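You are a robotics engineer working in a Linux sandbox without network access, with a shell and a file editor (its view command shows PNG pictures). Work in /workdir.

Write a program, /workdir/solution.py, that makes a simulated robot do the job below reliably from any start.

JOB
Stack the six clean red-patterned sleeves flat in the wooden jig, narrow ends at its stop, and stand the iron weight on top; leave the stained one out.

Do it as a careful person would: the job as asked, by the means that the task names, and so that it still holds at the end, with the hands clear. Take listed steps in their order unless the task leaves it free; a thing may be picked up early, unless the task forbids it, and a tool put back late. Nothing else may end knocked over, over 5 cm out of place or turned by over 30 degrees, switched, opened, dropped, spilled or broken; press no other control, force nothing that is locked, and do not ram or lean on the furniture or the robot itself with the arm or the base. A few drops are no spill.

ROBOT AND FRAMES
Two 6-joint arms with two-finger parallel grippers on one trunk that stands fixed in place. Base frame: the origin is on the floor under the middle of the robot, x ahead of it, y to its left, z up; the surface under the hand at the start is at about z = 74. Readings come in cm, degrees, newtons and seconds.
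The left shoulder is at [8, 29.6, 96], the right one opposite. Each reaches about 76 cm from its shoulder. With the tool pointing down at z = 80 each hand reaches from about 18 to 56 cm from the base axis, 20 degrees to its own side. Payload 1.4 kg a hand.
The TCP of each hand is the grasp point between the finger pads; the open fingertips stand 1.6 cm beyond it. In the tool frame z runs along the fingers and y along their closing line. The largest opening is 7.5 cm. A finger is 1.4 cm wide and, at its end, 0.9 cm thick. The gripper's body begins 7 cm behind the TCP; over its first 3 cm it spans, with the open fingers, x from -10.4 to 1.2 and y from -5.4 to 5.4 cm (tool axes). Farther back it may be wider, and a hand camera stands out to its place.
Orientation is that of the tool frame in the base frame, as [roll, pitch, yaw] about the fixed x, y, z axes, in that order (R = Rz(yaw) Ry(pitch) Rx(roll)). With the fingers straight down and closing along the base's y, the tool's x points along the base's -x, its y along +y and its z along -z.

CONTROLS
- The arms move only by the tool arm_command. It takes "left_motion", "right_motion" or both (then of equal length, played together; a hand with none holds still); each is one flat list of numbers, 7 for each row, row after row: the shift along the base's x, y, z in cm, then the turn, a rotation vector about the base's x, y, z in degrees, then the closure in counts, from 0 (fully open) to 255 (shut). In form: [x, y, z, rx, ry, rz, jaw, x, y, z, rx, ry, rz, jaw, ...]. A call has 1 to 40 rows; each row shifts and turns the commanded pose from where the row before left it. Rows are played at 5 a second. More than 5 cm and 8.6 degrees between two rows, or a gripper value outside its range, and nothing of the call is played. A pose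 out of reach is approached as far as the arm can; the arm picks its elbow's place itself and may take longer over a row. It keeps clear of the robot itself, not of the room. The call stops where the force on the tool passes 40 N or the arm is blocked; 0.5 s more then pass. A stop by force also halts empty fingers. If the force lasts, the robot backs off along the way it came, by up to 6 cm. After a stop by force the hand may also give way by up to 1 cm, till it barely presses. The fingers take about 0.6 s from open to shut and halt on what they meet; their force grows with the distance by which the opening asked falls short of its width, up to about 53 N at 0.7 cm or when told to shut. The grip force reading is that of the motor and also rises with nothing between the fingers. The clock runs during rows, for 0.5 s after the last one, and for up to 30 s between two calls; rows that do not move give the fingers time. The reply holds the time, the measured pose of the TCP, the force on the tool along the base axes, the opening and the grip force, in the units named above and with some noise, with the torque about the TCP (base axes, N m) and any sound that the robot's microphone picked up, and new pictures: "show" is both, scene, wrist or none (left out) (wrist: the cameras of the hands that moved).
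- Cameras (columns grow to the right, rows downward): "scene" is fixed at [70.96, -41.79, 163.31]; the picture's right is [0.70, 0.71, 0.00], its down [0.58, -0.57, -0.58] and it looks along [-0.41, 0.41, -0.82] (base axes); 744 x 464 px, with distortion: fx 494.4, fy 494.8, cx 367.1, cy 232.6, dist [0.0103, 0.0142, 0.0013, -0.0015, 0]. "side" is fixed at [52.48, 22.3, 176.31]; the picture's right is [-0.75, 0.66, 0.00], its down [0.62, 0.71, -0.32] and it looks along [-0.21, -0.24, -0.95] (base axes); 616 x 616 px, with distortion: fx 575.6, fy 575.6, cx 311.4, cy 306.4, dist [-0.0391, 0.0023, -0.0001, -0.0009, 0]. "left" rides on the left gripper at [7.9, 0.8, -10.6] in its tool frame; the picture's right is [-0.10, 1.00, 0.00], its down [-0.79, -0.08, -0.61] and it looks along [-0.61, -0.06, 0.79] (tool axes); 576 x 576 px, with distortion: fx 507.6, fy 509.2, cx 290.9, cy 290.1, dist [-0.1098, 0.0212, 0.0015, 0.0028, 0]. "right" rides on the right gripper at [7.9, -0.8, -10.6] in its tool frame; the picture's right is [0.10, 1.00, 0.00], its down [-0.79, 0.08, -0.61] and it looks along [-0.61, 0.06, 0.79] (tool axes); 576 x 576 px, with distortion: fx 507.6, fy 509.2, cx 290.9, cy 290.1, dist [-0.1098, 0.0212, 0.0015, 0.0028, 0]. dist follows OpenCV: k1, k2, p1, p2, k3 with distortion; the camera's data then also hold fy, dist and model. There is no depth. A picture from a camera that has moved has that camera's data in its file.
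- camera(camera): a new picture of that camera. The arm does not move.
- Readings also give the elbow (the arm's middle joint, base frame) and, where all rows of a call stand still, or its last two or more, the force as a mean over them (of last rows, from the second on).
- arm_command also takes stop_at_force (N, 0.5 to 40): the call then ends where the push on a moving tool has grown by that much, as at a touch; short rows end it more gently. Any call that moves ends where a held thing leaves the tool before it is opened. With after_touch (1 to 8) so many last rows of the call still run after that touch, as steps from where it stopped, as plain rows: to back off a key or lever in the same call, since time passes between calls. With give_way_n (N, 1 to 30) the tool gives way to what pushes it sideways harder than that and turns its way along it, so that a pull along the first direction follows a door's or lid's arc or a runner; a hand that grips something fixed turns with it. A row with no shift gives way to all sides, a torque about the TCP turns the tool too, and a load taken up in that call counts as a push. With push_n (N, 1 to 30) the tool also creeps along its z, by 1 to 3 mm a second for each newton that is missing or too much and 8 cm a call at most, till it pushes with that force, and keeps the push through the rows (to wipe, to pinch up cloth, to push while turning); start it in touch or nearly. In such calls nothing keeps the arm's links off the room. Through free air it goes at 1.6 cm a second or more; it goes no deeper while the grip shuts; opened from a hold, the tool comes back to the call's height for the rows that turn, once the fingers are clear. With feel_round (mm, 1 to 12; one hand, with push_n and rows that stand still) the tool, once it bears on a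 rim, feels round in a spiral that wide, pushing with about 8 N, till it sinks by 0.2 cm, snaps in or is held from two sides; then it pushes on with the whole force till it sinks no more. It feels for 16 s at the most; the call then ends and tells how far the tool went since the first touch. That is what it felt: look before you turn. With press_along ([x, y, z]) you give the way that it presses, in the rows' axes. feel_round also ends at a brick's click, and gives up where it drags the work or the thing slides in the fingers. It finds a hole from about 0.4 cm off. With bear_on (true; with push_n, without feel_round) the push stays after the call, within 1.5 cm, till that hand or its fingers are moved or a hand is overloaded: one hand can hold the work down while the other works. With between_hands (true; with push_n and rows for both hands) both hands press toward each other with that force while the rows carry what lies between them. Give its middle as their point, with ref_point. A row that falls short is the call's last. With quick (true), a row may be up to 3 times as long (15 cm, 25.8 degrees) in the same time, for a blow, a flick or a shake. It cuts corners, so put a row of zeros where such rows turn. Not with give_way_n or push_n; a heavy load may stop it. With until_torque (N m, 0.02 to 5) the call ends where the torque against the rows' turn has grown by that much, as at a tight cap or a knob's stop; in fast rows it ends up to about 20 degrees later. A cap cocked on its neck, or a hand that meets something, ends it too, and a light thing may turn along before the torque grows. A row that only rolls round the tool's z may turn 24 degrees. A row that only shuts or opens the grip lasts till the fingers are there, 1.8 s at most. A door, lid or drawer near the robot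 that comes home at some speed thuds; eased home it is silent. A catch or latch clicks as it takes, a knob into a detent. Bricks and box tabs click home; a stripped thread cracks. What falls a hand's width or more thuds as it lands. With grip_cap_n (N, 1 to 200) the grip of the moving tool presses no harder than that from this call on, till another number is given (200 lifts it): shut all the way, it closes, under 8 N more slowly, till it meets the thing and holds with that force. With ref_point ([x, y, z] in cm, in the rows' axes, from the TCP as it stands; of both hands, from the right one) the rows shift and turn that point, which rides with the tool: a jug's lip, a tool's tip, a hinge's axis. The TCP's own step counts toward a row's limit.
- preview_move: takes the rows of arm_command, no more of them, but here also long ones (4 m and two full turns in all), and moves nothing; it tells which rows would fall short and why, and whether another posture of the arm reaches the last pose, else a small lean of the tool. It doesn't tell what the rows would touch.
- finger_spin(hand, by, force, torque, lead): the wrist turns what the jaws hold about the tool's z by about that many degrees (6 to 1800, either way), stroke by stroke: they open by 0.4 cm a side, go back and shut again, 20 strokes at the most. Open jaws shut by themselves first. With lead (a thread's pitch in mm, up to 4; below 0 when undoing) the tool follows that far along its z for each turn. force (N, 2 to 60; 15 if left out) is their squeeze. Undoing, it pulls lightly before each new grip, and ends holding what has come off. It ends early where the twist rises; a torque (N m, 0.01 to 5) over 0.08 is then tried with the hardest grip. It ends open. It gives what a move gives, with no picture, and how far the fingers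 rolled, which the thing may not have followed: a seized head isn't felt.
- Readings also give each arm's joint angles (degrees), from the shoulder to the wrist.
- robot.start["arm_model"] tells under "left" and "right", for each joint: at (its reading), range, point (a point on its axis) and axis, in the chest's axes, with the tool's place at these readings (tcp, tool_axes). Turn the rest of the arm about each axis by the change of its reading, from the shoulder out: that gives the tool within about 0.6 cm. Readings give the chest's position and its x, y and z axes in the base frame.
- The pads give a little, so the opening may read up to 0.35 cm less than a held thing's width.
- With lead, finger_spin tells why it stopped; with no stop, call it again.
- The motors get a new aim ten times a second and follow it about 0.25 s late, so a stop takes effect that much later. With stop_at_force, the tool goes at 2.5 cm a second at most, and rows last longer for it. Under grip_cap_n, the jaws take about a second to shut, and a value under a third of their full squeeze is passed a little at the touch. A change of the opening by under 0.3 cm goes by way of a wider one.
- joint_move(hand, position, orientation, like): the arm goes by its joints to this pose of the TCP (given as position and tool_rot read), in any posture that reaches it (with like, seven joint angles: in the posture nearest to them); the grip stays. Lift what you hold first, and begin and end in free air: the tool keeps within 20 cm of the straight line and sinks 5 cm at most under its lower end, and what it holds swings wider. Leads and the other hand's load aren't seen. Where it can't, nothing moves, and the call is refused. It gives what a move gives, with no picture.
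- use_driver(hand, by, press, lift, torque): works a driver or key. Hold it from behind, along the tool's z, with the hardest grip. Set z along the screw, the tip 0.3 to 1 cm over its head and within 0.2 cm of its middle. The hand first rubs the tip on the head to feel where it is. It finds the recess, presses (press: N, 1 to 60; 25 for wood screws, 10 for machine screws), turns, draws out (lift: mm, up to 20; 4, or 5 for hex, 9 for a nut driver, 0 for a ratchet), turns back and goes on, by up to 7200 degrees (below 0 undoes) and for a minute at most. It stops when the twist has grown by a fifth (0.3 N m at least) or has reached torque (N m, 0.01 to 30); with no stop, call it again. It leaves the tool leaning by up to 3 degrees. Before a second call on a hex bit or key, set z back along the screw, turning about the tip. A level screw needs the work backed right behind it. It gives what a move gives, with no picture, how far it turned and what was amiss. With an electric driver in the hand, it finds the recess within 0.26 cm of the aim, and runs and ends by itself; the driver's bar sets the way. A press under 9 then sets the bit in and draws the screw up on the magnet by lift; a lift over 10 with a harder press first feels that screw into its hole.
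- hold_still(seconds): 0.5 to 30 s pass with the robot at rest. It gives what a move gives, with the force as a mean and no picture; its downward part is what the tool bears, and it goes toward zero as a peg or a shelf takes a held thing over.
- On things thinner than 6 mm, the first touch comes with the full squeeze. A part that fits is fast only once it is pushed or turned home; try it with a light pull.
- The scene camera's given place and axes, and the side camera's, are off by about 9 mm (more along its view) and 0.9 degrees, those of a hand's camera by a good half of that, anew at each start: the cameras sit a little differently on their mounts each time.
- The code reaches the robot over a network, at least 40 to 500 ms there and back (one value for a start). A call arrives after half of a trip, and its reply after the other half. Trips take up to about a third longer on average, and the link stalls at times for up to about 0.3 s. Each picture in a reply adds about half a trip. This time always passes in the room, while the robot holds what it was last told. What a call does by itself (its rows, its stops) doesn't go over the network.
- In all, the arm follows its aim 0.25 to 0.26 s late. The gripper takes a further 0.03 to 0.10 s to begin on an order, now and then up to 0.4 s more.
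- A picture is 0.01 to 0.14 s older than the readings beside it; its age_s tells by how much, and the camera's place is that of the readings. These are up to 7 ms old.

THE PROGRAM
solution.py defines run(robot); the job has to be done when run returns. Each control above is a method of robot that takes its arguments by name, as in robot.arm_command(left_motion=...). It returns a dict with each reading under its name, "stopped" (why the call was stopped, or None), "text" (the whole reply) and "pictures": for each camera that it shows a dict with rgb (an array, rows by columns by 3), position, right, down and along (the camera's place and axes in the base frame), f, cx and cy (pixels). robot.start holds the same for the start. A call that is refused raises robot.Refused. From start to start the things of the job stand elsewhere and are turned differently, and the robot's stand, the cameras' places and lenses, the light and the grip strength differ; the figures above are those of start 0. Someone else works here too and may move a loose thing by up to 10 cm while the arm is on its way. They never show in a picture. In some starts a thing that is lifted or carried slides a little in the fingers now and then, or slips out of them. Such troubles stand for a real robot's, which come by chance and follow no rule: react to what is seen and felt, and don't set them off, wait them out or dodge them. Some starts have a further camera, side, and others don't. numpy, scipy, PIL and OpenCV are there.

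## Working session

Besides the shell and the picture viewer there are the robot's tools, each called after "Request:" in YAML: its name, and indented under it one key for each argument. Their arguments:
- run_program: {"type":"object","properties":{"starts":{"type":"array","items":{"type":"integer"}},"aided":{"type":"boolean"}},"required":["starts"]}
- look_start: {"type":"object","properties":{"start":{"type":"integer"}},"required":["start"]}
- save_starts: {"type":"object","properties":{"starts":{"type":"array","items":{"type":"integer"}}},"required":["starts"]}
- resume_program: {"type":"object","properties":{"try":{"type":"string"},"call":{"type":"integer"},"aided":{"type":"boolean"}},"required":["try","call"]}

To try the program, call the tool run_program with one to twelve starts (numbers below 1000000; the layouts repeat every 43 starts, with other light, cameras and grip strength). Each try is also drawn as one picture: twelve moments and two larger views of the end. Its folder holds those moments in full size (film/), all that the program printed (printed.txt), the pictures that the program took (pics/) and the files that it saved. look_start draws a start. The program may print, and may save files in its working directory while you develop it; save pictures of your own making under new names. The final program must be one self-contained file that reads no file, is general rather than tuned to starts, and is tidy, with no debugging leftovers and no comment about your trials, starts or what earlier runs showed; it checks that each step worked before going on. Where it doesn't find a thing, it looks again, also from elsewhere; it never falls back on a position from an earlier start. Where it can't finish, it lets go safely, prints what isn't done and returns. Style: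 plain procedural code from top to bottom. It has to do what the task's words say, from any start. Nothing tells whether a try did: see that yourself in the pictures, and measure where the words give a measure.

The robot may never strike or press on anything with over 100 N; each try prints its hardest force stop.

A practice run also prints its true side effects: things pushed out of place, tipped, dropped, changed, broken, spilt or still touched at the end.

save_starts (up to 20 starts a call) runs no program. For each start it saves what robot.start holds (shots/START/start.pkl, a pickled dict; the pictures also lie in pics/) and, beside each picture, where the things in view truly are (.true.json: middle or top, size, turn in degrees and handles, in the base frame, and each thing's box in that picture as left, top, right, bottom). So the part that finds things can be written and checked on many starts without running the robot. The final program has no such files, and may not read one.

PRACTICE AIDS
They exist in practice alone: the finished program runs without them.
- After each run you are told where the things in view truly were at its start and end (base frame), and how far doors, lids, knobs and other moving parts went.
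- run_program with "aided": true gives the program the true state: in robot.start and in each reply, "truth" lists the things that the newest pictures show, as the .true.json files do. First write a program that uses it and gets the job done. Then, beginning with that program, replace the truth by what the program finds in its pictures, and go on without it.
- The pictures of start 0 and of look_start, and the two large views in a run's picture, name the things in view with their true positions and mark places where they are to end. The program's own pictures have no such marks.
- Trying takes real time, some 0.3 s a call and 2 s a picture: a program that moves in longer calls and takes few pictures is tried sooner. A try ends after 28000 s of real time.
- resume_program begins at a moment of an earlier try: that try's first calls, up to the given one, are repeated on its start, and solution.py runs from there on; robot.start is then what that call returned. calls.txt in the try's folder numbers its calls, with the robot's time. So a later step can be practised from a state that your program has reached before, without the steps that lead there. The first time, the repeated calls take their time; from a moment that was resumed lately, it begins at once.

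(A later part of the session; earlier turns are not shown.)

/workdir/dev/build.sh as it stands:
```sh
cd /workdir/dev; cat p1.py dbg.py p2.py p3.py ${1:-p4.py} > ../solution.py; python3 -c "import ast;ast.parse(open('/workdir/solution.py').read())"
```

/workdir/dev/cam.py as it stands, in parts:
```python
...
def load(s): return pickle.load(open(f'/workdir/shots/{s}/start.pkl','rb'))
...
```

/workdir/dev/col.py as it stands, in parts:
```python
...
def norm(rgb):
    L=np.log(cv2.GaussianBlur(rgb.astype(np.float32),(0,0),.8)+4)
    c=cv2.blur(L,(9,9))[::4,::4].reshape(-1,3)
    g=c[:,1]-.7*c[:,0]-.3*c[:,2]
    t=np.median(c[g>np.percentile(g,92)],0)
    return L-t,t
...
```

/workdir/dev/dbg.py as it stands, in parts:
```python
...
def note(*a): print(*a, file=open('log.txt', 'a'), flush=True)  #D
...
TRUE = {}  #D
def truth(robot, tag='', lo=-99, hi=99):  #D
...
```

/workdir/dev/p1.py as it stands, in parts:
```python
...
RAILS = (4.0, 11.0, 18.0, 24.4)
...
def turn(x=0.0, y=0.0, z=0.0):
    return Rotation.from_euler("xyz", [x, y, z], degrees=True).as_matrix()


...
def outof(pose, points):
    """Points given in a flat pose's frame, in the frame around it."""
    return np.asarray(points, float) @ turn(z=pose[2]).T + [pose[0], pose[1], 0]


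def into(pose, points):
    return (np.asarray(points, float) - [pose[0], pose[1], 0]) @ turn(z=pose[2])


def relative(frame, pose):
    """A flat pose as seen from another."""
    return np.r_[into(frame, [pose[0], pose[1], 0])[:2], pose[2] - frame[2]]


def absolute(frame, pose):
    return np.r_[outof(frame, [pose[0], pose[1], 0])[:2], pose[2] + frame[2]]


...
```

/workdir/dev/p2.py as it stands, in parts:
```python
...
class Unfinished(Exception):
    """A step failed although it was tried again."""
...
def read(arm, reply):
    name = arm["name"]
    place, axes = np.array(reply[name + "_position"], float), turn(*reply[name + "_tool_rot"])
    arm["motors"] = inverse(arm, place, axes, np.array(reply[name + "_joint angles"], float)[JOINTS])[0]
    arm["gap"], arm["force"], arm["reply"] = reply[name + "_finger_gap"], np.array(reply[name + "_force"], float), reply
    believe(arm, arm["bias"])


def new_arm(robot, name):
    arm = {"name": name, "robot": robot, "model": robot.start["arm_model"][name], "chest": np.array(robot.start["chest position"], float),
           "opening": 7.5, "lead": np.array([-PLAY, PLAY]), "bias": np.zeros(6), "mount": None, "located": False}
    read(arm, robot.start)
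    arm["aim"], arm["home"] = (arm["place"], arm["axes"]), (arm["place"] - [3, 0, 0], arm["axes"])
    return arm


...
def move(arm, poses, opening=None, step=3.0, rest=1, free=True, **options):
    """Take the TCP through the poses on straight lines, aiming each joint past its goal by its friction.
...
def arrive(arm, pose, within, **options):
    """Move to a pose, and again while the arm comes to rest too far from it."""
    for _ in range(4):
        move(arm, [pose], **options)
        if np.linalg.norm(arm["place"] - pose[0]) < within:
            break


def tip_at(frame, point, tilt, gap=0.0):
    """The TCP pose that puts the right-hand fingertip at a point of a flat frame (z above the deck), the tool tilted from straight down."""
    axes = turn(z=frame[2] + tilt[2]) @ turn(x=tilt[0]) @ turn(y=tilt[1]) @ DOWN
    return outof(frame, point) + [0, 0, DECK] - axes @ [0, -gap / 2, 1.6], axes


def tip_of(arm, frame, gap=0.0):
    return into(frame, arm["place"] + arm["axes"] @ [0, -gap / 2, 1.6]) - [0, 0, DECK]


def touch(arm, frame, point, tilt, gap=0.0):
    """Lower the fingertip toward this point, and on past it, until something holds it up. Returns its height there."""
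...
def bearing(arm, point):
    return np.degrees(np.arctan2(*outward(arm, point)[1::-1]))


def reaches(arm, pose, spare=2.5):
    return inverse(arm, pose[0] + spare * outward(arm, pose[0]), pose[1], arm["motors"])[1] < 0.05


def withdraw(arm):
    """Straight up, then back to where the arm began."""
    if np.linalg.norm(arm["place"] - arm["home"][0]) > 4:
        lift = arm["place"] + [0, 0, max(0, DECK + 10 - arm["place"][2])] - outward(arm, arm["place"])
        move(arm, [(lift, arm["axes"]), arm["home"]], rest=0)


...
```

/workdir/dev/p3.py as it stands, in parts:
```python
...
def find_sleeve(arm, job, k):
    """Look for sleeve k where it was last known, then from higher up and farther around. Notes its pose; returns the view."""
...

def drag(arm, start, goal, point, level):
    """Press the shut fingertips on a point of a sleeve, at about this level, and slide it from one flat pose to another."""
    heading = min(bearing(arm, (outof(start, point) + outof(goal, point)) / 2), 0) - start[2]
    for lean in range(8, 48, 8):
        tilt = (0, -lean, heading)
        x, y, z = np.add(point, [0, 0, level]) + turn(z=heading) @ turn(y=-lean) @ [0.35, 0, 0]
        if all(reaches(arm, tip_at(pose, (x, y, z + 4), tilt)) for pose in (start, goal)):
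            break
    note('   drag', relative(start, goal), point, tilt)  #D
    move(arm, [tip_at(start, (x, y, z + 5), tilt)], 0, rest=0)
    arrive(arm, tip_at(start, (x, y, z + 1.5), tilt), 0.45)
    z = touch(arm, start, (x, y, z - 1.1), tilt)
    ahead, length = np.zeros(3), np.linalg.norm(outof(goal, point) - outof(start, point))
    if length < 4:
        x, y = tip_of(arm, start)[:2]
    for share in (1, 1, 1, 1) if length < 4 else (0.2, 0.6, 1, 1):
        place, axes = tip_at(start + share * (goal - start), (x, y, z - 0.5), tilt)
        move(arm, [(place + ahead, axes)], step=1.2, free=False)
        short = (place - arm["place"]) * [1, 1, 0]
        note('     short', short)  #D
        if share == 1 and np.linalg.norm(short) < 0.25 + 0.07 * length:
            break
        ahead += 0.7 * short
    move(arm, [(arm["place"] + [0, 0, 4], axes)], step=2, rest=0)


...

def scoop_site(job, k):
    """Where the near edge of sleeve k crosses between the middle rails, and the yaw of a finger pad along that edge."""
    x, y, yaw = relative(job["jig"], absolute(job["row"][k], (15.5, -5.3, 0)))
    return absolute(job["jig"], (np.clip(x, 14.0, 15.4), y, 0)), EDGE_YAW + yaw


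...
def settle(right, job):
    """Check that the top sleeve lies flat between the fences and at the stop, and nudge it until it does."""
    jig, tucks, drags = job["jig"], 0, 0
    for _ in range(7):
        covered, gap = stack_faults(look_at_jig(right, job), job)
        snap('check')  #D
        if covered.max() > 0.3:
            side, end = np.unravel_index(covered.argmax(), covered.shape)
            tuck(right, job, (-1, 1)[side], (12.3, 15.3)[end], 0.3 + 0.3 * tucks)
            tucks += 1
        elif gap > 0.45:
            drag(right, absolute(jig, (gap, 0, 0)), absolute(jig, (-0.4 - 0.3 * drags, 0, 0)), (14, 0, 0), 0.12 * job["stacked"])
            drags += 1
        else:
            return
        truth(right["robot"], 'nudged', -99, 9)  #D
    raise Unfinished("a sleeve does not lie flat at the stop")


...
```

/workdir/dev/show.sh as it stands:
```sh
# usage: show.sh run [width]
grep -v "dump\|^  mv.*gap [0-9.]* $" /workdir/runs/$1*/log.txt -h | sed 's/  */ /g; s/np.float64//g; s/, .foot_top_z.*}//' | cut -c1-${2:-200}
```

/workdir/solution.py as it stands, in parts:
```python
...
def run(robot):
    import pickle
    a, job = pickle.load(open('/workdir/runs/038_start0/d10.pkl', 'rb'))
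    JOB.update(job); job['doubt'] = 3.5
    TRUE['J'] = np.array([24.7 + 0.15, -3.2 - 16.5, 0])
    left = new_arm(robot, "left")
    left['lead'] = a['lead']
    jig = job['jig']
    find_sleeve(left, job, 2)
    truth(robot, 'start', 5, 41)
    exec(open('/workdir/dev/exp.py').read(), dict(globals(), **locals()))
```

Request:
resume_program:
  try: "038_start0"
  call: 52
  aided: true

```text
start 0: the program crashed; ended at 350 s after 158 calls; force stops 0; side effects: none; picture: runs/043_start0/film.png
truly, at the start (base frame, cm): red-patterned sleeve middle [38.4, 39.2, 75.0]; red-patterned sleeve middle [38.7, 31.9, 75.0]; red-patterned sleeve middle [39.0, 25.1, 75.0]; red-patterned sleeve middle [38.4, 17.9, 75.0]; red-patterned sleeve middle [39.0, 4.0, 75.0]; red-patterned sleeve middle [38.4, -3.1, 75.0]; round iron weight middle [55.5, -6.5, 76.3], turned -180.0 degrees; red locking key middle [28.5, -37.0, 75.0], turned -83.0 degrees; red locking key middle [36.5, -37.0, 75.0], turned -98.0 degrees; steel printing frame middle [31.0, -54.5, 74.9], turned -90.0 degrees; spit picture block middle [47.8, -41.5, 75.2], turned -2.0 degrees; stained red-patterned sleeve middle [38.7, 11.2, 75.0]; letter r block middle [47.8, -48.0, 75.2], turned -96.0 degrees; letter a block middle [47.8, -35.0, 75.2], turned -87.0 degrees; letter o block middle [55.5, -40.5, 75.2], turned -85.0 degrees; letter a block middle [55.5, -46.1, 75.2], turned 88.0 degrees
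truly, at the end (base frame, cm): red-patterned sleeve middle [38.4, 39.2, 75.0]; red-patterned sleeve middle [38.7, 31.9, 75.0]; red-patterned sleeve middle [39.0, 25.1, 75.0]; red-patterned sleeve middle [38.4, 17.8, 75.0]; red-patterned sleeve middle [38.5, -19.7, 75.3]; red-patterned sleeve middle [38.7, -19.7, 75.2]; round iron weight middle [55.5, -6.5, 76.3], turned -180.0 degrees; stained red-patterned sleeve middle [40.3, -1.5, 75.0]; red locking key middle [28.5, -37.0, 75.0], turned -83.0 degrees; red locking key middle [36.5, -37.0, 75.0], turned -98.0 degrees; letter a block middle [47.8, -35.0, 75.2], turned -87.0 degrees; spit picture block middle [47.8, -41.5, 75.2], turned -2.0 degrees; steel printing frame middle [31.0, -54.5, 74.9], turned -90.0 degrees; letter r block middle [47.8, -48.0, 75.2], turned -96.0 degrees; letter m block middle [55.5, -35.0, 75.2], turned -94.0 degrees; letter o block middle [55.5, -40.5, 75.2], turned -85.0 degrees
Traceback (most recent call last):
  File "solution.py", line 863, in run
    exec(open('/workdir/dev/exp.py').read(), dict(globals(), **locals()))
    ~~~~^^^^^^^^^^^^^^^^^^^^^^^^^^^^^^^^^^^^^^^^^^^^^^^^^^^^^^^^^^^^^^^^^
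  File "<string>", line 4, in <module>
  File "solution.py", line 701, in slide
    raise Unfinished("sleeve %d of the row does not slide" % (k + 1))
<run_path>.Unfinished: sleeve 3 of the row does not slide
```

```bash
cd /workdir; grep -v -E "dump|cam |mv " runs/043_start0/log.txt | sed 's/  */ /g; s/np.float64//g' | cut -c1-170
```

```text
 sleeve 2 [ 0.14 31.5 -3.32] [ 0.07 0.24 -0.1 -0.46 0.12 -0.17] 279 [1. 1.] blot 9.0625
 TRUE start s[ 0.3 31.5 -3.2] z0.1 [-0.1 37.7 -0.4] z0.1
 sleeve 2 [ 0.14 31.57 -3.36] [ 0.06 0.19 -0.11 -0.49 0.12 -0.12] 213 [1. 1.] blot 8.8125
 drag [ 0.37 -8.19 3.36] [10.97 -1.49 0. ] (0, -8, (-35.833221133563256))
 touch [ 0.27 -0.05 0.42] -1.0512894146639773
 short [-0.35 0.04 -0. ]
 short [-0.15 -0.08 -0. ]
 short [-0.03 0.15 -0. ]
 TRUE dragged s[-0.2 25.2 3.7] z0.1 [-0.1 37.7 -0.6] z0.1 [ 0.5 44.7 0.2] z0.1 [ 0.2 51.7 -0.4] z0.1 [-0.1 58.7 0.6] z0.1
 sleeve 2 [-0.39 25.13 3.8 ] [ 0.05 0.14 0.02 -0.23 0.21 -0.09] 327 [1.01 1. ] blot 8.125
 drag [-0.2 -4.1 -3.8] [11.31 -1.5 0. ] (0, -8, (-47.09408193298443))
 touch [ 0.13 -0.13 0.28] -1.0512894146639773
 short [-0.13 0.03 -0. ]
 short [-0.1 0.14 -0. ]
 short [-0.1 0.15 -0. ]
 TRUE dragged s[-0.2 21. 2.1] z0.1 [-0.1 37.7 -0.6] z0.1 [ 0.5 44.7 0.2] z0.1 [ 0.2 51.7 -0.4] z0.1 [-0.1 58.7 0.6] z0.1
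 sleeve 2 [-0.42 20.82 2.13] [ 0.04 0.06 -0.01 -0.15 0.14 -0.06] 302 [0.99 1.01] blot 11.125
 drag [-0.13 -4.81 -2.13] [11.37 -1.5 0. ] (0, -8, (-50.06956616203849))
 touch [ 0.06 -0.1 0.29] -1.0512894146639773
 short [-0.18 -0.11 -0. ]
 short [-0.1 0.17 -0. ]
 short [-0.12 0. -0. ]
 TRUE dragged s[-0.3 16.6 -0.2] z0.1 [-0.1 37.7 -0.6] z0.1 [ 0.5 44.7 0.2] z0.1 [ 0.2 51.7 -0.4] z0.1 [-0.1 58.7 0.6] z0.1
 sleeve 2 [-0.45 16.52 -0.35] [ 0.03 -0.06 -0.03 0.06 0.05 0.02] 289 [0.96 1.01] blot 11.5625
 sleeve 2 [-0.43 16.5 -0.31] [ 0.03 0.05 -0.01 -0.13 0.1 -0.03] 305 [0.93 1.01] blot 11.1875
 drag [-0.03 7.5 0.31] [11.42 1.5 0. ] (0, -8, (-43.23457701230758))
 touch [ 0.13 -0.09 0.2 ] -1.0512894146639773
 short [-0.29 0.98 -0. ]
 short [-0.32 0.01 -0. ]
 short [-0.13 0.2 -0. ]
 TRUE dragged s[-0.2 23.4 1.5] z0.1 [-0.1 37.7 -0.6] z0.1 [ 0.5 44.7 0.2] z0.1 [ 0.2 51.7 -0.4] z0.1 [-0.1 58.7 0.6] z0.1
 sleeve 2 [-0.38 23.33 1.41] [ 0.07 0.18 -0.07 -0.45 0.21 -0.11] 283 [1. 1.01] blot 10.75
 sleeve 2 [-0.38 23.34 1.39] [ 0.07 0.22 -0.07 -0.51 0.22 -0.14] 291 [0.98 1.01] blot 9.0625
 drag [-0.15 -7.33 -1.39] [11.34 -1.5 0. ] (0, -8, (-48.265316351532014))
 touch [ 0.26 -0.07 0.35] -1.0512894146639773
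 short [-0.53 0.25 -0. ]
 short [-0.06 0.01 -0. ]
 short [-0.13 -0.11 -0. ]
 TRUE dragged s[-0.1 19.4 5.8] z0.1 [-0.1 37.7 -0.6] z0.1 [ 0.5 44.7 0.2] z0.1 [ 0.2 51.7 -0.4] z0.1 [-0.1 58.7 0.6] z0.1
 sleeve 2 [-0.28 19.28 5.74] [ 0.04 0.03 -0.02 -0.13 0.08 -0. ] 324 [0.98 1.01] blot 9.0625
 drag [-0.27 -3.27 -5.74] [18.22 -1.49 0. ] (0, -16, (-47.57722868108298))
 touch [ 0.29 -0.34 0.28] -1.0035269254640504
 short [-0.38 0.16 -0. ]
 short [-0.05 0.1 -0. ]
 short [-0.02 0.1 -0. ]
 TRUE dragged s[ 0. 19.4 3.1] z0.1 [-0.1 37.7 -0.6] z0.1 [ 0.5 44.7 0.2] z0.1 [ 0.2 51.7 -0.4] z0.1 [-0.1 58.7 0.6] z0.1
 sleeve 2 [-0.14 19.22 3.12] [ 0.03 0.19 0.04 -0.35 0.13 -0.06] 338 [0.96 1.01] blot 8.75
 drag [-0.11 -3.22 -3.12] [11.08 -1.5 0. ] (0, -8, (-51.670089286307544))
 touch [ 0.1 -0.14 0.14] -1.0512894146639773
 short [-0.37 0.42 -0. ]
 short [-0.25 0.24 -0. ]
 TRUE dragged s[ 0.2 18.2 5.7] z0.1 [-0.1 37.7 -0.6] z0.1 [ 0.5 44.7 0.2] z0.1 [ 0.2 51.7 -0.4] z0.1 [-0.1 58.7 0.6] z0.1
 sleeve 2 [ 0.02 18.04 5.7 ] [ 0.02 0.03 -0. -0.09 0.02 0.03] 332 [0.95 1. ] blot 10.6875
 drag [-0.14 -2.03 -5.7 ] [17.92 -1.49 0. ] (0, -16, (-48.10085073504217))
 touch [ 0.15 -0.23 0.31] -1.0035269254640504
 short [-0.49 0.34 -0. ]
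 short [-0.38 0.29 -0. ]
 TRUE dragged s[ 0.5 13. 16.2] z0.1 [-0.1 37.7 -0.6] z0.1 [ 0.5 44.7 0.2] z0.1 [ 0.2 51.7 -0.4] z0.1 [-0.1 58.7 0.6] z0.1
 sleeve 2 [ 0.38 12.77 16.14] [ 0.03 0.13 0. -0.3 0.09 -0.05] 313 [0.96 1. ] blot 9.75
 drag [ -0.07 0.71 -16.14] [17.89 -1.58 0. ] (0, -16, (-60.528257500481814))
 touch [ 0.41 -0.48 0.26] -1.0035269254640504
 short [-0.41 0.24 -0. ]
 short [-0.1 -0.01 -0. ]
 short [-0.07 0.04 -0. ]
 TRUE dragged s[ 0.6 12.8 16.5] z0.1 [-0.1 37.7 -0.6] z0.1 [ 0.5 44.7 0.2] z0.1 [ 0.2 51.7 -0.4] z0.1 [-0.1 58.7 0.6] z0.1
 sleeve 2 [ 0.42 12.58 16.31] [-0.02 0.01 -0.01 -0.09 -0.14 0.03] 309 [0.93 0.99] blot 11.4375
 drag [ -0.08 0.72 -16.31] [17.85 -1.58 0. ] (0, -16, (-60.83291986874365))
 touch [ 0.37 -0.34 0.21] -1.0035269254640504
 short [-0.36 0.21 -0. ]
 short [-0.09 0.02 -0. ]
 short [ 0.05 0. -0. ]
 TRUE dragged s[ 1. 11.8 19.6] z0.1 [-0.1 37.7 -0.6] z0.1 [ 0.5 44.7 0.2] z0.1 [ 0.2 51.7 -0.4] z0.1 [-0.1 58.7 0.6] z0.1
 sleeve 2 [ 0.84 11.51 19.49] [-0.02 -0.05 -0.04 -0.01 -0.14 -0. ] 313 [0.93 1. ] blot 11.125
 drag [ -0.17 0.88 -19.49] [17.62 -1.66 0. ] (0, -24, (-64.53364574031202))
 touch [ 0.4 -0.7 0.3] -0.95764217492347
 short [-0.64 0.44 -0. ]
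 short [ 0.05 0.08 -0. ]
 short [-0.03 0.04 -0. ]
 TRUE dragged s[ 2. 9.8 24.9] z0.1 [-0.1 37.7 -0.6] z0.1 [ 0.5 44.7 0.2] z0.1 [ 0.2 51.7 -0.4] z0.1 [-0.1 58.7 0.6] z0.1
 sleeve 2 [ 1.81 9.53 24.73] [-0.02 -0.07 -0.06 -0.03 -0.16 -0.04] 308 [0.94 1.01] blot 11.5625
 drag [ 3.31 10.37 -24.73] [10.53 0.88 0. ] (0, -8, (-71.90708558706312))
 touch [ 0.09 -0.13 0.08] -1.0512894146639773
 short [-0.05 0.73 -0. ]
 short [-0.03 0.29 -0. ]
 short [-0.1 -0. -0. ]
 TRUE dragged s[ 0.8 19.7 2.1] z0.1 [-0.1 37.7 -0.6] z0.1 [ 0.5 44.7 0.2] z0.1 [ 0.2 51.7 -0.4] z0.1 [-0.1 58.7 0.6] z0.1
 sleeve 2 [ 0.67 19.56 2.13] [ 0.03 0.06 0. -0.12 0.1 -0.05] 306 [0.96 1.01] blot 11.0
 drag [-0.08 -3.56 -2.13] [10.28 -1.5 0. ] (0, -8, (-50.63365331034042))
 touch [ 0.02 -0.08 0.24] -1.0512894146639773
 short [-0.47 0.57 -0. ]
 short [-0.31 0.35 -0. ]
 TRUE dragged s[ 1.1 18.6 5.6] z0.1 [-0.1 37.7 -0.6] z0.1 [ 0.5 44.7 0.2] z0.1 [ 0.2 51.7 -0.4] z0.1 [-0.1 58.7 0.6] z0.1
 sleeve 2 [ 0.97 18.39 5.64] [ 0.02 0.28 0.07 -0.47 0.11 -0.06] 351 [0.95 1. ] blot 9.25
 drag [-0.17 -2.39 -5.64] [16.97 -1.49 0. ] (0, -16, (-47.929854024967504))
 touch [ 0.3 -0.28 0.24] -1.0035269254640504
 short [-0.66 0.56 -0. ]
 short [ 0.18 -0.48 -0. ]
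 short [-0.11 0.52 -0. ]
 TRUE dragged s[ 1.6 16. 12.1] z0.1 [-0.1 37.7 -0.6] z0.1 [ 0.5 44.7 0.2] z0.1 [ 0.2 51.7 -0.4] z0.1 [-0.1 58.7 0.6] z0.1
 sleeve 2 [ 1.43 15.7 12.16] [ 0.03 0.28 0.04 -0.53 0.12 -0.1 ] 343 [0.96 1.01] blot 9.5625
 drag [ 0.01 0.31 -12.16] [16.63 -1.51 0. ] (0, -16, (-54.83160788735966))
 touch [ 0.17 -0.21 0.2 ] -1.0035269254640504
 short [-0.55 0.43 -0. ]
 short [-0.27 0.16 -0. ]
 TRUE dragged s[ 1.8 15.4 13.6] z0.1 [-0.1 37.7 -0.6] z0.1 [ 0.5 44.7 0.2] z0.1 [ 0.2 51.7 -0.4] z0.1 [-0.1 58.7 0.6] z0.1
 sleeve 2 [ 1.66 15.19 13.5 ] [ 0.02 0.28 0.05 -0.51 0.1 -0.07] 345 [0.96 1. ] blot 8.8125
 drag [ 0.04 0.58 -13.5 ] [16.44 -1.52 0. ] (0, -16, (-56.35533819832527))
 touch [ 0.33 -0.3 0.25] -1.0035269254640504
 short [-0.83 0.67 -0. ]
 short [-0.3 0.2 -0. ]
 TRUE dragged s[ 2.3 14.5 16. ] z0.1 [-0.1 37.7 -0.6] z0.1 [ 0.5 44.7 0.2] z0.1 [ 0.2 51.7 -0.4] z0.1 [-0.1 58.7 0.6] z0.1
```

```bash
cd /workdir; grep -v -E "dump|cam " runs/043_start0/log.txt | sed 's/  */ /g; s/np.float64//g' | cut -c1-150 | sed -n 4,90p; python3 - <<'E'
import json,glob,numpy as np
for s in range(30):
    T=json.load(open(glob.glob(f'/workdir/shots/{s}/pics/*scene.true.json')[0]))
    T=T if isinstance(T,list) else T.get('things',T)
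    sl=[t for t in T if 'sleeve' in t['name']]
    w=[t for t in T if 'weight' in t['name']]
    t=min(sl,key=lambda t:t['centre'][1]); c=np.array(t['corners']); x0=np.sort(c[:,0])[:2].mean()+0.15; y0=c[np.argsort(c[:,0])[:2],1].mean()-16.5
    print(s, round(x0,1), round(y0,1), (np.array(w[0]['centre'][:2])-[x0,y0]).round(1) if w else None, w[0].get('size') if w else '')
E
```

```text
 mv l t 98.5 err [-0.1 -0.09 -0.49] [ 0.04 0.26 -0.55] F [-6. 2.4 -0.3] gap 7.48 
 sleeve 2 [ 0.14 31.57 -3.36] [ 0.06 0.19 -0.11 -0.49 0.12 -0.12] 213 [1. 1.] blot 8.8125
 drag [ 0.37 -8.19 3.36] [10.97 -1.49 0. ] (0, -8, (-35.833221133563256))
 mv l t 100.9 err [-0.25 0.19 0.12] [0.57 1.03 0.45] F [-4.8 2.8 0. ] gap 0.0 
 mv l t 102.3 err [-0.61 0.45 -0.5 ] [ 1.06 1.41 -0.03] F [ 1. -0.2 1.8] gap 0.0 
 mv l t 103.5 err [ 0.53 -0.38 0.13] [-0.52 -0.67 -0.04] F [ 0.6 0. -2.2] gap 0.0 
 mv l t 104.7 err [-0.32 0.3 -0.19] [ 0.5 0.57 -0.03] F [ 5. -2.9 -3.2] gap 0.0 
 mv l t 105.9 err [ 0.04 -0.06 -0.06] [-0.16 -0.06 0.05] F [-0.2 0.5 -2.4] gap 0.0 
 mv l t 107.5 err [ 0.26 -0.06 1.47] [-0.25 -0.5 0.08] F [-2.7 1.9 11.2] gap 0.0 
 touch [ 0.27 -0.05 0.42] -1.0512894146639773
 mv l t 108.9 err [ 0.35 -0.04 0.55] [ 0. -0.96 -0.1 ] F [-5.1 4.9 3. ] gap 0.0 
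 short [-0.35 0.04 -0. ]
 mv l t 110.5 err [0.4 0.05 0.61] [-0.21 -0.75 -0.15] F [-4.7 4.8 2.9] gap 0.0 
 short [-0.15 -0.08 -0. ]
 mv l t 112.2 err [ 0.38 -0.12 0.7 ] [-0.37 -0.93 -0.04] F [-5.2 6.7 2.6] gap 0.0 
 short [-0.03 0.15 -0. ]
 mv l t 113.6 err [ 0.45 -0.22 0.13] [-0.72 -0.92 0.21] F [-0.6 0.6 -3.5] gap 0.0 
 TRUE dragged s[-0.2 25.2 3.7] z0.1 [-0.1 37.7 -0.6] z0.1 [ 0.5 44.7 0.2] z0.1 [ 0.2 51.7 -0.4] z0.1 [-0.1 58.7 0.6] z0.1
 mv l t 116.1 err [-0.19 0.03 0.12] [-0.1 -0.22 -0.3 ] F [ 4.7 -5.7 -0.2] gap 7.49 
 sleeve 2 [-0.39 25.13 3.8 ] [ 0.05 0.14 0.02 -0.23 0.21 -0.09] 327 [1.01 1. ] blot 8.125
 drag [-0.2 -4.1 -3.8] [11.31 -1.5 0. ] (0, -8, (-47.09408193298443))
 mv l t 118.6 err [-0.33 0.28 0.34] [0.68 0.61 0.44] F [-5.9 3.9 0.6] gap 0.0 
 mv l t 120.0 err [ 0.27 -0.24 0.33] [ 0.01 -0.27 -0.05] F [ 0.4 -0.2 2. ] gap 0.0 
 mv l t 121.2 err [ 0.1 -0.09 -0.03] [-0.27 -0.28 0.02] F [ 4.7 -3.1 -0.6] gap 0.0 
 mv l t 122.8 err [ 0.12 -0.11 1.33] [-0.34 -0.35 0.02] F [-0.3 0.2 9.3] gap 0.0 
 touch [ 0.13 -0.13 0.28] -1.0512894146639773
 mv l t 123.9 err [ 0.13 -0.03 0.55] [-0.22 -0.33 -0.01] F [-5.1 4.9 2.4] gap 0.0 
 short [-0.13 0.03 -0. ]
 mv l t 125.3 err [ 0.19 -0.16 0.59] [-0.49 -0.49 0.01] F [-4.4 5.8 1.7] gap 0.0 
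 short [-0.1 0.14 -0. ]
 mv l t 126.7 err [ 0.26 -0.27 0.63] [-0.52 -0.31 0.11] F [-3.9 5.5 2.1] gap 0.0 
 short [-0.1 0.15 -0. ]
 mv l t 128.1 err [ 0.08 -0.01 -0.17] [-0.3 -0.25 0.13] F [-0.1 1.7 -2.4] gap 0.0 
 TRUE dragged s[-0.2 21. 2.1] z0.1 [-0.1 37.7 -0.6] z0.1 [ 0.5 44.7 0.2] z0.1 [ 0.2 51.7 -0.4] z0.1 [-0.1 58.7 0.6] z0.1
 mv l t 130.5 err [-0.33 0.44 -0.22] [ 0.53 0.46 -0.12] F [ 4.8 -5.3 -0.2] gap 7.47 
 sleeve 2 [-0.42 20.82 2.13] [ 0.04 0.06 -0.01 -0.15 0.14 -0.06] 302 [0.99 1.01] blot 11.125
 drag [-0.13 -4.81 -2.13] [11.37 -1.5 0. ] (0, -8, (-50.06956616203849))
 mv l t 133.3 err [-0.01 0.07 0.45] [-0.21 0.11 0.29] F [-5.1 5.6 0.1] gap 0.0 
 mv l t 134.7 err [ 0.46 -0.32 0.55] [-0.74 -0.65 -0.09] F [1.1 0.2 3. ] gap 0.0 
 mv l t 135.9 err [ 0.2 -0.24 0.31] [-0.55 -0.57 0.23] F [0. 1. 2.4] gap 0.0 
 mv l t 137.5 err [ 0.06 -0.09 1.35] [0. 0.02 0.02] F [-0.4 0.2 9.1] gap 0.0 
 touch [ 0.06 -0.1 0.29] -1.0512894146639773
 mv l t 138.7 err [0.18 0.11 0.56] [ 0.38 -0.28 -0.09] F [-5.2 6.5 4.1] gap 0.0 
 short [-0.18 -0.11 -0. ]
 mv l t 140.1 err [ 0.22 -0.09 0.61] [-0.13 -0.32 -0.17] F [-5.7 8.3 3.2] gap 0.0 
 short [-0.1 0.17 -0. ]
 mv l t 141.4 err [ 0.31 -0.04 0.65] [-0.18 -0.27 -0.12] F [-6.1 8.1 3.5] gap 0.0 
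 short [-0.12 0. -0. ]
 mv l t 142.8 err [ 0.11 -0.02 -0.42] [ 0.13 -0.01 0.08] F [-0.6 1.8 -2.4] gap 0.0 
 TRUE dragged s[-0.3 16.6 -0.2] z0.1 [-0.1 37.7 -0.6] z0.1 [ 0.5 44.7 0.2] z0.1 [ 0.2 51.7 -0.4] z0.1 [-0.1 58.7 0.6] z0.1
 mv l t 145.3 err [-0.43 0.22 -0.24] [0.6 0.81 0.15] F [ 3.7 -4. 0.1] gap 7.49 
 sleeve 2 [-0.45 16.52 -0.35] [ 0.03 -0.06 -0.03 0.06 0.05 0.02] 289 [0.96 1.01] blot 11.5625
 mv l t 148.6 err [-0.01 -0.05 -0.09] [ 0.33 0.15 -0.42] F [ 3.4 -2.2 0.8] gap 7.49 
 mv l t 150.9 err [-0.13 0.11 -0.05] [-0.11 0.13 -0.26] F [-6. 6.5 -0.4] gap 7.49 
 sleeve 2 [-0.43 16.5 -0.31] [ 0.03 0.05 -0.01 -0.13 0.1 -0.03] 305 [0.93 1.01] blot 11.1875
 drag [-0.03 7.5 0.31] [11.42 1.5 0. ] (0, -8, (-43.23457701230758))
 mv l t 153.6 err [-0.15 0.24 0.02] [ 0.57 0.62 -0.38] F [-5. 7.1 -0.1] gap 0.01 
 mv l t 154.9 err [ 0.14 -0.01 -0.15] [ 0.42 0.21 -0.16] F [0.9 0. 1.7] gap 0.01 
 mv l t 156.5 err [ 0.13 -0.09 1.25] [-0.15 -0.07 -0.18] F [ 3. -1.7 9.3] gap 0.01 
 touch [ 0.13 -0.09 0.2 ] -1.0512894146639773
 mv l t 157.9 err [ 0.29 -0.98 0.49] [-1.87 -0.61 0.02] F [ 4.6 -6.4 2.3] gap 0.01 
 short [-0.29 0.98 -0. ]
 mv l t 159.8 err [ 0.52 -0.69 0.42] [-1.53 -1.08 0.45] F [ 5.3 -5.3 1.2] gap 0.01 
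 short [-0.32 0.01 -0. ]
 mv l t 161.5 err [ 0.56 -0.89 0.35] [-1.7 -1.44 0.41] F [ 4.5 -5.3 1.3] gap 0.01 
 short [-0.13 0.2 -0. ]
 mv l t 163.0 err [ 0.48 -0.46 -0.09] [-0.64 -1.09 -0.1 ] F [-0.7 0.3 -2.8] gap 0.01 
 TRUE dragged s[-0.2 23.4 1.5] z0.1 [-0.1 37.7 -0.6] z0.1 [ 0.5 44.7 0.2] z0.1 [ 0.2 51.7 -0.4] z0.1 [-0.1 58.7 0.6] z0.1
 mv l t 165.2 err [-0.29 0.21 -0.17] [ 0.59 0.48 -0.14] F [ 5.1 -2. -0.3] gap 7.47 
 sleeve 2 [-0.38 23.33 1.41] [ 0.07 0.18 -0.07 -0.45 0.21 -0.11] 283 [1. 1.01] blot 10.75
 mv l t 167.9 err [-0.01 -0.03 -0.15] [ 0.17 0.2 -0.46] F [ 3.4 -2.9 -0.3] gap 7.47 
 mv l t 169.8 err [ 0.05 -0.17 0.22] [-0.31 -0.34 0.49] F [-5.7 5.1 -0.7] gap 7.47 
 sleeve 2 [-0.38 23.34 1.39] [ 0.07 0.22 -0.07 -0.51 0.22 -0.14] 291 [0.98 1.01] blot 9.0625
 drag [-0.15 -7.33 -1.39] [11.34 -1.5 0. ] (0, -8, (-48.265316351532014))
 mv l t 172.8 err [ 0.15 -0.05 0.18] [-0.07 -0.15 0.47] F [-4. 5. -0.6] gap 0.0 
 mv l t 174.2 err [ 0.15 -0.04 -0.08] [-0.04 -0.33 -0.12] F [ 1. -0.3 2.5] gap 0.0 
 mv l t 175.8 err [ 0.25 -0.06 1.4 ] [-0.12 -0.39 -0.02] F [-0.8 2.2 9.9] gap 0.0 
 touch [ 0.26 -0.07 0.35] -1.0512894146639773
 mv l t 177.2 err [ 0.53 -0.25 0.55] [-0.49 -0.59 -0.04] F [-5.5 6.4 2.2] gap 0.0 
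 short [-0.53 0.25 -0. ]
 mv l t 178.9 err [ 0.43 -0.19 0.64] [-0.45 -0.65 -0.05] F [-5.5 6.4 1.2] gap 0.0 
 short [-0.06 0.01 -0. ]
 mv l t 180.5 err [ 0.54 -0.07 0.62] [-0.45 -0.79 0.24] F [-5.6 8.9 2.7] gap 0.0 
 short [-0.13 -0.11 -0. ]
 mv l t 182.1 err [ 0.19 0. -0.11] [-0.14 0.07 0.07] F [-1.5 1.7 -3.4] gap 0.0 
 TRUE dragged s[-0.1 19.4 5.8] z0.1 [-0.1 37.7 -0.6] z0.1 [ 0.5 44.7 0.2] z0.1 [ 0.2 51.7 -0.4] z0.1 [-0.1 58.7 0.6] z0.1
 mv l t 184.5 err [-0.08 0.25 -0.28] [0.49 0.11 0.04] F [ 5.1 -6.3 -0.8] gap 7.49 
0 24.8 -19.5 [30.6 13. ] [6.2, 6.2, 4.6]
1 29.8 -19.5 [33.9  3.7] [6.2, 6.2, 4.6]
2 19.8 -24.5 [45.  -5.4] [6.2, 6.2, 4.6]
3 19.8 -14.5 [32.  19.9] [6.2, 6.2, 4.6]
4 24.8 -9.5 [33.4 11.9] [6.2, 6.2, 4.6]
5 29.8 -24.5 [43.2  7.1] [6.2, 6.2, 4.6]
6 24.8 -19.5 [38.4  0.3] [6.2, 6.2, 4.6]
7 29.8 -19.5 [33.7  6.8] [6.2, 6.2, 4.6]
8 19.8 -19.5 [43.6  3.3] [6.2, 6.2, 4.6]
9 29.8 -14.5 [40.2 -2.9] [6.2, 6.2, 4.6]
10 29.8 -24.5 [33.4  3.5] [6.2, 6.2, 4.6]
11 29.8 -19.5 [40.2 11.4] [6.2, 6.2, 4.6]
12 19.8 -24.5 [39.2  9.2] [6.2, 6.2, 4.6]
13 29.8 -9.5 [34.8 19.2] [6.2, 6.2, 4.6]
14 24.8 -14.5 [41.8  9.8] [6.2, 6.2, 4.6]
15 19.8 -9.5 [35.4  2.7] [6.2, 6.2, 4.6]
16 19.8 -19.5 [35.4  3.8] [6.2, 6.2, 4.6]
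17 29.8 -24.5 [33.7  8.5] [6.2, 6.2, 4.6]
18 29.8 -24.5 [39.4  6.5] [6.2, 6.2, 4.6]
19 24.8 -24.5 [40.4 10.4] [6.2, 6.2, 4.6]
20 19.8 -19.5 [38.6  3.2] [6.2, 6.2, 4.6]
21 24.8 -24.5 [40.8  4.5] [6.2, 6.2, 4.6]
22 24.8 -9.5 [33.2 12.9] [6.2, 6.2, 4.6]
23 29.8 -24.5 [33.   3.5] [6.2, 6.2, 4.6]
24 24.8 -24.5 [39.9  4.3] [6.2, 6.2, 4.6]
25 29.8 -14.5 [33.8 -6.5] [6.2, 6.2, 4.6]
26 29.8 -19.5 [31.9  1.6] [6.2, 6.2, 4.6]
27 29.8 -19.5 [38.7 -3.5] [6.2, 6.2, 4.6]
28 24.8 -24.5 [34.9 -7.8] [6.2, 6.2, 4.6]
29 19.8 -24.5 [35.  -5.2] [6.2, 6.2, 4.6]
```

```bash
cd /workdir; grep -n -B4 -m1 "drag \[" runs/038_start11/log.txt | cut -c1-120; grep -n -E " 7[0-9]\.[0-9] s| 80\.[0-9] s" runs/038_start11/calls.txt; cat > dev/t_drag.py <<'E'

def true_pose(robot, near):
    rep = robot.camera(camera='scene'); out = []
    for t in rep['truth']:
        if 'stained' in t['name']:
            c = np.array(t['corners']); k = int(np.argmin([np.linalg.norm(c[i] - c[(i + 1) % 4]) for i in range(4)]))
            a, b = (c[k] + c[(k + 1) % 4]) / 2, (c[(k + 2) % 4] + c[(k + 3) % 4]) / 2
            return relative(TRUE['J'], np.r_[a[:2], np.degrees(np.arctan2(*(b - a)[1::-1]))]), t['top_z'] - 75

def leg(arm, jig, rail, way, lean, press, dx, roll=0, opening=0, heading=None):
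    robot = arm['robot']
    start, _ = true_pose(robot, None)
    point = into(start, (rail, outof(start, (rail - start[0], np.copysign(1.5, way), 0))[1], 0))
    y = outof(start, point)[1]
    if heading is None: heading = min(bearing(arm, outof(jig, (rail, y + way / 2, 0))), 0)
    twist = -np.clip(start[2], -10, 10)
    t0, t1 = (roll, -lean, heading), (roll, -lean, heading + twist)
    x = rail + dx
    move(arm, [tip_at(jig, (x, y, 3), t0)], opening, rest=0)
    arrive(arm, tip_at(jig, (x, y, 1.5), t0), 0.45)
    z = touch(arm, jig, (x, y, -1.0), t0)
    p0 = tip_of(arm, jig); ahead = np.zeros(3); F = []
    for share in (0.2, 0.6, 1):
        place, axes = tip_at(jig, (x, y + share * way, z - press), (roll, -lean, heading + share * twist))
        move(arm, [(place + ahead, axes)], step=1.2, free=False)
        ahead += 0.7 * (place - arm["place"]) * [1, 1, 0]; F.append(arm['force'][2])
    p1 = tip_of(arm, jig)
    move(arm, [(arm["place"] + [0, 0, 3], axes)], step=2, rest=0)
    end, top = true_pose(robot, None)
    moved = outof(end, point) - outof(start, point)
    note('LEG rail', rail, 'lean', lean, 'press', press, 'dx', dx, 'roll', roll, 'open', opening, 'head %.0f' % heading, '| tip', p0.round(1), p1.round(1), 'Fz', np.round(F), '| follow %.2f' % (moved[1] / (p1 - p0)[1]), 'twist %.1f got %.1f' % (twist, end[2] - start[2]), end.round(1), 'top %.1f' % top)
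    return outof(end, (14, 0, 0))[1]

def run(robot):
    import pickle
    a, job = pickle.load(open('/workdir/runs/038_start11/d10.pkl', 'rb'))
    job['doubt'] = 3.5
    TRUE['J'] = np.array([29.7 + 0.15, -3.2 - 16.5, 0])
    left = new_arm(robot, "left")
    left['lead'] = a['lead']
    jig = job['jig']
    find_sleeve(left, job, 2)
    exec(open('/workdir/dev/exp.py').read(), dict(globals(), **locals()))
E
cat > dev/exp.py <<'E'
y = leg(left, jig, 11, -8, 8, 1.0, 0.4)
job['row'][2] = absolute(jig, true_pose(robot, None)[0]); find_sleeve(left, job, 2)
for lean in (8, 16, 24, 0):
    for press in (0.5, 1.2):
        for dx in (-0.3, 0.4):
            y = leg(left, jig, 11, -6 if y > 20 else 6, lean, press, dx)
E
sh dev/build.sh t_drag.py
```

```text
77-  mv l t 75.6 err [ 0.3  -0.03  0.88] [-1.01 -1.28 -0.18] F [-0.9  0.  -1.5] gap 7.51 
78-   dump 10
79-   cam [-2.  2. -0.] [ 2.35 -1.29 -0.42  2.59  3.08 -2.04] 252 1.02
80-   sleeve 2 [-0.07 31.13 -2.89] [ 0.06  0.17 -0.13 -0.38  0.09 -0.07] 271 [1. 1.] blot 7.0
81:   drag [  0.67 -15.12   2.89] (0, -8, np.float64(-35.226667252810316))
42:42 71.4 s arm_command
43:43 73.5 s arm_command
44:44 75.6 s arm_command
45:45 80.0 s arm_command
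```

Request:
resume_program:
  try: "038_start11"
  call: 44
  aided: true

```text
start 11: the program ran to its end; ended at 252 s after 169 calls; force stops 0; side effects: none; picture: runs/044_start11/film.png
truly, at the start (base frame, cm): red-patterned sleeve middle [43.4, 39.2, 75.0]; red-patterned sleeve middle [43.7, 31.9, 75.0]; red-patterned sleeve middle [44.0, 25.1, 75.0]; red-patterned sleeve middle [43.4, 17.9, 75.0]; red-patterned sleeve middle [44.0, 4.0, 75.0]; red-patterned sleeve middle [43.4, -3.1, 75.0]; round iron weight middle [70.1, -8.1, 76.3], turned -48.0 degrees; red locking key middle [33.5, -37.0, 75.0], turned -83.0 degrees; red locking key middle [41.5, -37.0, 75.0], turned -98.0 degrees; steel printing frame middle [36.0, -54.5, 74.9], turned -90.0 degrees; stained red-patterned sleeve middle [43.7, 11.2, 75.0]; spit picture block middle [52.8, -41.5, 75.2], turned -2.0 degrees; letter r block middle [52.8, -48.0, 75.2], turned -96.0 degrees; letter a block middle [52.8, -35.0, 75.2], turned -87.0 degrees; letter o block middle [60.5, -40.5, 75.2], turned -85.0 degrees; letter a block middle [60.5, -46.1, 75.2], turned 88.0 degrees
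truly, at the end (base frame, cm): red-patterned sleeve middle [43.4, 39.2, 75.0]; red-patterned sleeve middle [43.7, 31.9, 75.0]; red-patterned sleeve middle [44.0, 25.1, 75.0]; red-patterned sleeve middle [43.4, 17.8, 75.0]; red-patterned sleeve middle [43.5, -19.8, 75.8]; red-patterned sleeve middle [44.1, -19.7, 75.2]; round iron weight middle [70.1, -8.1, 76.3], turned -48.0 degrees; stained red-patterned sleeve middle [45.5, 2.1, 75.0]; red locking key middle [33.5, -37.0, 75.0], turned -83.0 degrees; red locking key middle [41.5, -37.0, 75.0], turned -98.0 degrees; letter a block middle [52.8, -35.0, 75.2], turned -87.0 degrees; spit picture block middle [52.8, -41.5, 75.2], turned -2.0 degrees; steel printing frame middle [36.0, -54.5, 74.9], turned -90.0 degrees; letter r block middle [52.8, -48.0, 75.2], turned -96.0 degrees; letter m block middle [60.5, -35.0, 75.2], turned -94.0 degrees; letter o block middle [60.5, -40.5, 75.2], turned -85.0 degrees
```

```bash
cd /workdir; grep -E "LEG|sleeve" runs/044_start11/log.txt | sed 's/  */ /g; s/np.float64//g' | cut -c1-220
```

```text
 sleeve 2 [ 0.42 28.89 2.35] [ 0.03 -0.03 -0.25 0.72 1.36 0.02] 0 [0. 0.8] blot 10.875
 sleeve 2 [ 0.18 30.38 1.29] [ 0.08 0.23 -0.12 -0.47 0.13 -0.12] 252 [1.02 1. ] blot 6.5625
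LEG rail 11 lean 8 press 1.0 dx 0.4 roll 0 open 0 head -35 | tip [11.2 29.4 -0.9] [11.5 21.1 -1. ] Fz [8. 6. 7.] | follow 0.98 twist -1.3 got -1.9 [ 0.6 22.9 -0.6] top 0.1
 sleeve 2 [ 0.42 22.83 -0.57] [ 0.08 0.23 -0.01 -0.46 0.29 -0.15] 302 [0.97 1.01] blot 8.875
LEG rail 11 lean 8 press 0.5 dx -0.3 roll 0 open 0 head -42 | tip [10.7 21.2 -0.7] [10.8 15.4 -0.7] Fz [4. 2. 2.] | follow 0.98 twist 0.6 got 1.7 [ 0.6 16.9 1.1] top 0.1
LEG rail 11 lean 8 press 0.5 dx 0.4 roll 0 open 0 head -39 | tip [11.1 18.7 -0.8] [11.6 24.4 -0.4] Fz [0. 0. 1.] | follow 1.01 twist -1.1 got 2.1 [ 1. 22.3 3.2] top 0.1
LEG rail 11 lean 8 press 1.2 dx -0.3 roll 0 open 0 head -42 | tip [11.1 21. -0.7] [10.7 15.4 -0.8] Fz [7. 7. 5.] | follow 0.95 twist -3.2 got -1.3 [ 0.9 17.2 1.9] top 0.1
LEG rail 11 lean 8 press 1.2 dx 0.4 roll 0 open 0 head -38 | tip [11.1 19.3 -0.7] [12.1 24.7 -0.5] Fz [4. 3. 4.] | follow 0.97 twist -1.9 got -2.6 [ 1.7 22.9 -0.6] top 0.1
LEG rail 11 lean 16 press 0.5 dx -0.3 roll 0 open 0 head -42 | tip [10.5 21.5 -0.5] [10.8 15.4 -0.5] Fz [3. 3. 3.] | follow 0.99 twist 0.6 got 1.3 [ 1.8 16.6 0.6] top 0.1
LEG rail 11 lean 16 press 0.5 dx 0.4 roll 0 open 0 head -39 | tip [11.4 18. -0.5] [11.5 24.1 -0.2] Fz [-0. -1. -0.] | follow 0.95 twist -0.6 got -13.9 [ 1.5 24.6 -13.3] top 0.1
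LEG rail 11 lean 16 press 1.2 dx -0.3 roll 0 open 0 head -42 | tip [10.8 20.9 -0.4] [10.7 14.8 -0.5] Fz [7. 4. 4.] | follow 0.95 twist 10.0 got 10.5 [ 0.9 17. -2.8] top 0.1
LEG rail 11 lean 16 press 1.2 dx 0.4 roll 0 open 0 head -39 | tip [11.1 18.2 -0.5] [12. 23.4 -0.3] Fz [10. 2. 2.] | follow 0.95 twist 2.8 got 1.5 [ 1.7 21.7 -1.3] top 0.1
LEG rail 11 lean 24 press 0.5 dx -0.3 roll 0 open 0 head -43 | tip [11.1 19.5 -0.3] [10.5 14.1 -0.3] Fz [3. 3. 2.] | follow 1.00 twist 1.3 got 15.1 [ 1.6 13.8 13.8] top 0.1
LEG rail 11 lean 24 press 0.5 dx 0.4 roll 0 open 0 head -40 | tip [11.6 17.3 -0.3] [11.5 23.5 -0. ] Fz [-1. -2. -2.] | follow 0.94 twist -10.0 got -15.1 [ 0.7 22.3 -1.3] top 0.1
LEG rail 11 lean 24 press 1.2 dx -0.3 roll 0 open 0 head -43 | tip [10.8 20.5 -0.3] [10.8 14.3 -0.4] Fz [10. 8. 8.] | follow 1.00 twist 1.3 got 1.7 [ 1. 15.8 0.4] top 0.1
LEG rail 11 lean 24 press 1.2 dx 0.4 roll 0 open 0 head -40 | tip [11.5 17.2 -0.3] [11.7 23.1 -0. ] Fz [8. 0. 0.] | follow 0.97 twist -0.4 got -0.2 [ 1.2 21.6 0.2] top 0.1
LEG rail 11 lean 0 press 0.5 dx -0.3 roll 0 open 0 head -43 | tip [10.7 20.1 -0.9] [10.8 14.2 -0.9] Fz [3. 2. 3.] | follow 1.00 twist -0.2 got -0.0 [ 1.3 15.6 0.2] top 0.1
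LEG rail 11 lean 0 press 0.5 dx 0.4 roll 0 open 0 head -40 | tip [11.1 17.4 -0.9] [11.8 23.1 -0.7] Fz [ 0. -0. -1.] | follow 0.97 twist -0.2 got -0.9 [ 1.8 21.3 -0.6] top 0.1
LEG rail 11 lean 0 press 1.2 dx -0.3 roll 0 open 0 head -43 | tip [10.7 19.6 -0.9] [11.5 13.4 -0.3] Fz [6. 5. 6.] | follow 0.82 twist 0.6 got 0.6 [ 1.5 16.1 0. ] top 0.1
LEG rail 11 lean 0 press 1.2 dx 0.4 roll 0 open 0 head -40 | tip [11.2 17.8 -1. ] [11.8 23.6 -0.7] Fz [2. 2. 3.] | follow 1.00 twist -0.0 got -0.2 [ 2. 21.9 -0.2] top 0.1
```

```bash
cd /workdir; python3 - <<'E'
s=open('dev/p3.py').read()
old=s[s.index("def drag(arm"):s.index("def scoop_site")]
new='''def drag(arm, start, goal, point, level, press):
    """Put the shut fingertips on a point of a sleeve at about this level, press, and slide it from one flat pose to another."""
    heading = min(bearing(arm, (outof(start, point) + outof(goal, point)) / 2), 0) - start[2]
    for lean in range(8, 48, 8):
        tilt = (0, -lean, heading)
        x, y, z = np.add(point, [0, 0, level]) + turn(z=heading) @ turn(y=-lean) @ [0.2, 0, 0]
        if all(reaches(arm, tip_at(pose, (x, y, z + 4), tilt)) for pose in (start, goal)):
            break
    note('   drag', relative(start, goal), point, tilt)  #D
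    move(arm, [tip_at(start, (x, y, z + 5), tilt)], 0, rest=0)
    arrive(arm, tip_at(start, (x, y, z + 1.5), tilt), 0.5)
    z = touch(arm, start, (x, y, z - 1.1), tilt)
    ahead, length = np.zeros(3), np.linalg.norm(outof(goal, point) - outof(start, point))
    x, y = tip_of(arm, start)[:2]
    for share in (1, 1, 1, 1) if length < 4 else (0.2, 0.6, 1, 1):
        place, axes = tip_at(start + share * (goal - start), (x, y, z - press), tilt)
        move(arm, [(place + ahead, axes)], step=1.2, free=False)
        short = (place - arm["place"]) * [1, 1, 0]
        note('     short', short, arm['force'])  #D
        if share == 1 and np.linalg.norm(short) < 0.25 + 0.07 * length:
            break
        ahead += 0.7 * short
    move(arm, [(arm["place"] + [0, 0, 4], axes)], step=2, rest=0)


def slide(left, job, k, y):
    """Slide sleeve k along the rails in short legs, until it lies square and this far from the jig.

    It may swivel under the fingertips, so they press on the rail from which that would straighten it.
    They also work it a little toward the robot, away from what stands beyond its wide end."""
    jig, slack = job["jig"], 1
    for _ in range(10):
        find_sleeve(left, job, k)
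        start = relative(jig, job["row"][k])
        middle, yaw = outof(start, (14, 0, 0))[1], start[2]
        rest = abs(y - middle)
        if rest < 1.3 * slack and abs(yaw) < 6 * slack:
            withdraw(left)
            return
        slack += 0.3 * (rest < 4)
        way = np.copysign(max(rest / (rest // 10 + 1), abs(yaw) / 4 - 2.5), y - middle)
        inward = np.clip(start[0] + 0.8, 0, 0.7)
        rail = (RAILS[2] if np.sign(way) * yaw < -8 else RAILS[1]) + inward / 2
        point = into(start, (rail, outof(start, (rail - start[0], np.copysign(1.5, way), 0))[1], 0))
        goal = absolute(jig, (rail - inward - point[0], middle + way, 0))
        drag(left, job["row"][k], goal, point, 0, 1.2)
        job["row"][k] = goal
        truth(left["robot"], 'dragged', 8, 70)  #D
    raise Unfinished("sleeve %d of the row does not slide" % (k + 1))


'''
s=s.replace(old,new)
s=s.replace('(14, 0, 0), 0.12 * job["stacked"])','(14, 0, 0), 0.12 * job["stacked"], 0.5)')
open('dev/p3.py','w').write(s)
s=open('dev/t_drag.py').read()
s=s.replace("038_start11/d10","038_start0/d10").replace("[29.7 + 0.15","[24.7 + 0.15")
open('dev/t_drag0.py','w').write(s)
E
cat > dev/exp.py <<'E'
slide(left, job, 2, 16)
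slide(left, job, 2, 24)
slide(left, job, 2, 16)
slide(left, job, 3, 30.5)
E
sh dev/build.sh t_drag0.py
```

```text
(no output)
```

Request:
resume_program:
  try: "038_start0"
  call: 52
  aided: true

```text
start 0: the program ran to its end; ended at 185 s after 54 calls; force stops 0; side effects: none; picture: runs/045_start0/film.png
truly, at the start (base frame, cm): red-patterned sleeve middle [38.4, 39.2, 75.0]; red-patterned sleeve middle [38.7, 31.9, 75.0]; red-patterned sleeve middle [39.0, 25.1, 75.0]; red-patterned sleeve middle [38.4, 17.9, 75.0]; red-patterned sleeve middle [39.0, 4.0, 75.0]; red-patterned sleeve middle [38.4, -3.1, 75.0]; round iron weight middle [55.5, -6.5, 76.3], turned -180.0 degrees; red locking key middle [28.5, -37.0, 75.0], turned -83.0 degrees; red locking key middle [36.5, -37.0, 75.0], turned -98.0 degrees; steel printing frame middle [31.0, -54.5, 74.9], turned -90.0 degrees; spit picture block middle [47.8, -41.5, 75.2], turned -2.0 degrees; stained red-patterned sleeve middle [38.7, 11.2, 75.0]; letter r block middle [47.8, -48.0, 75.2], turned -96.0 degrees; letter a block middle [47.8, -35.0, 75.2], turned -87.0 degrees; letter o block middle [55.5, -40.5, 75.2], turned -85.0 degrees; letter a block middle [55.5, -46.1, 75.2], turned 88.0 degrees
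truly, at the end (base frame, cm): red-patterned sleeve middle [38.4, 39.2, 75.0]; red-patterned sleeve middle [38.7, 31.9, 75.0]; red-patterned sleeve middle [39.0, 25.0, 75.0]; red-patterned sleeve middle [38.5, 11.4, 75.0]; red-patterned sleeve middle [38.5, -19.7, 75.3]; red-patterned sleeve middle [38.7, -19.7, 75.2]; round iron weight middle [55.5, -6.5, 76.3], turned -180.0 degrees; red locking key middle [28.5, -37.0, 75.0], turned -83.0 degrees; red locking key middle [36.5, -37.0, 75.0], turned -98.0 degrees; letter a block middle [47.8, -35.0, 75.2], turned -87.0 degrees; spit picture block middle [47.8, -41.5, 75.2], turned -2.0 degrees; stained red-patterned sleeve middle [37.8, -3.5, 75.0]; steel printing frame middle [31.0, -54.5, 74.9], turned -90.0 degrees; letter r block middle [47.8, -48.0, 75.2], turned -96.0 degrees; letter m block middle [55.5, -35.0, 75.2], turned -94.0 degrees; letter o block middle [55.5, -40.5, 75.2], turned -85.0 degrees
```

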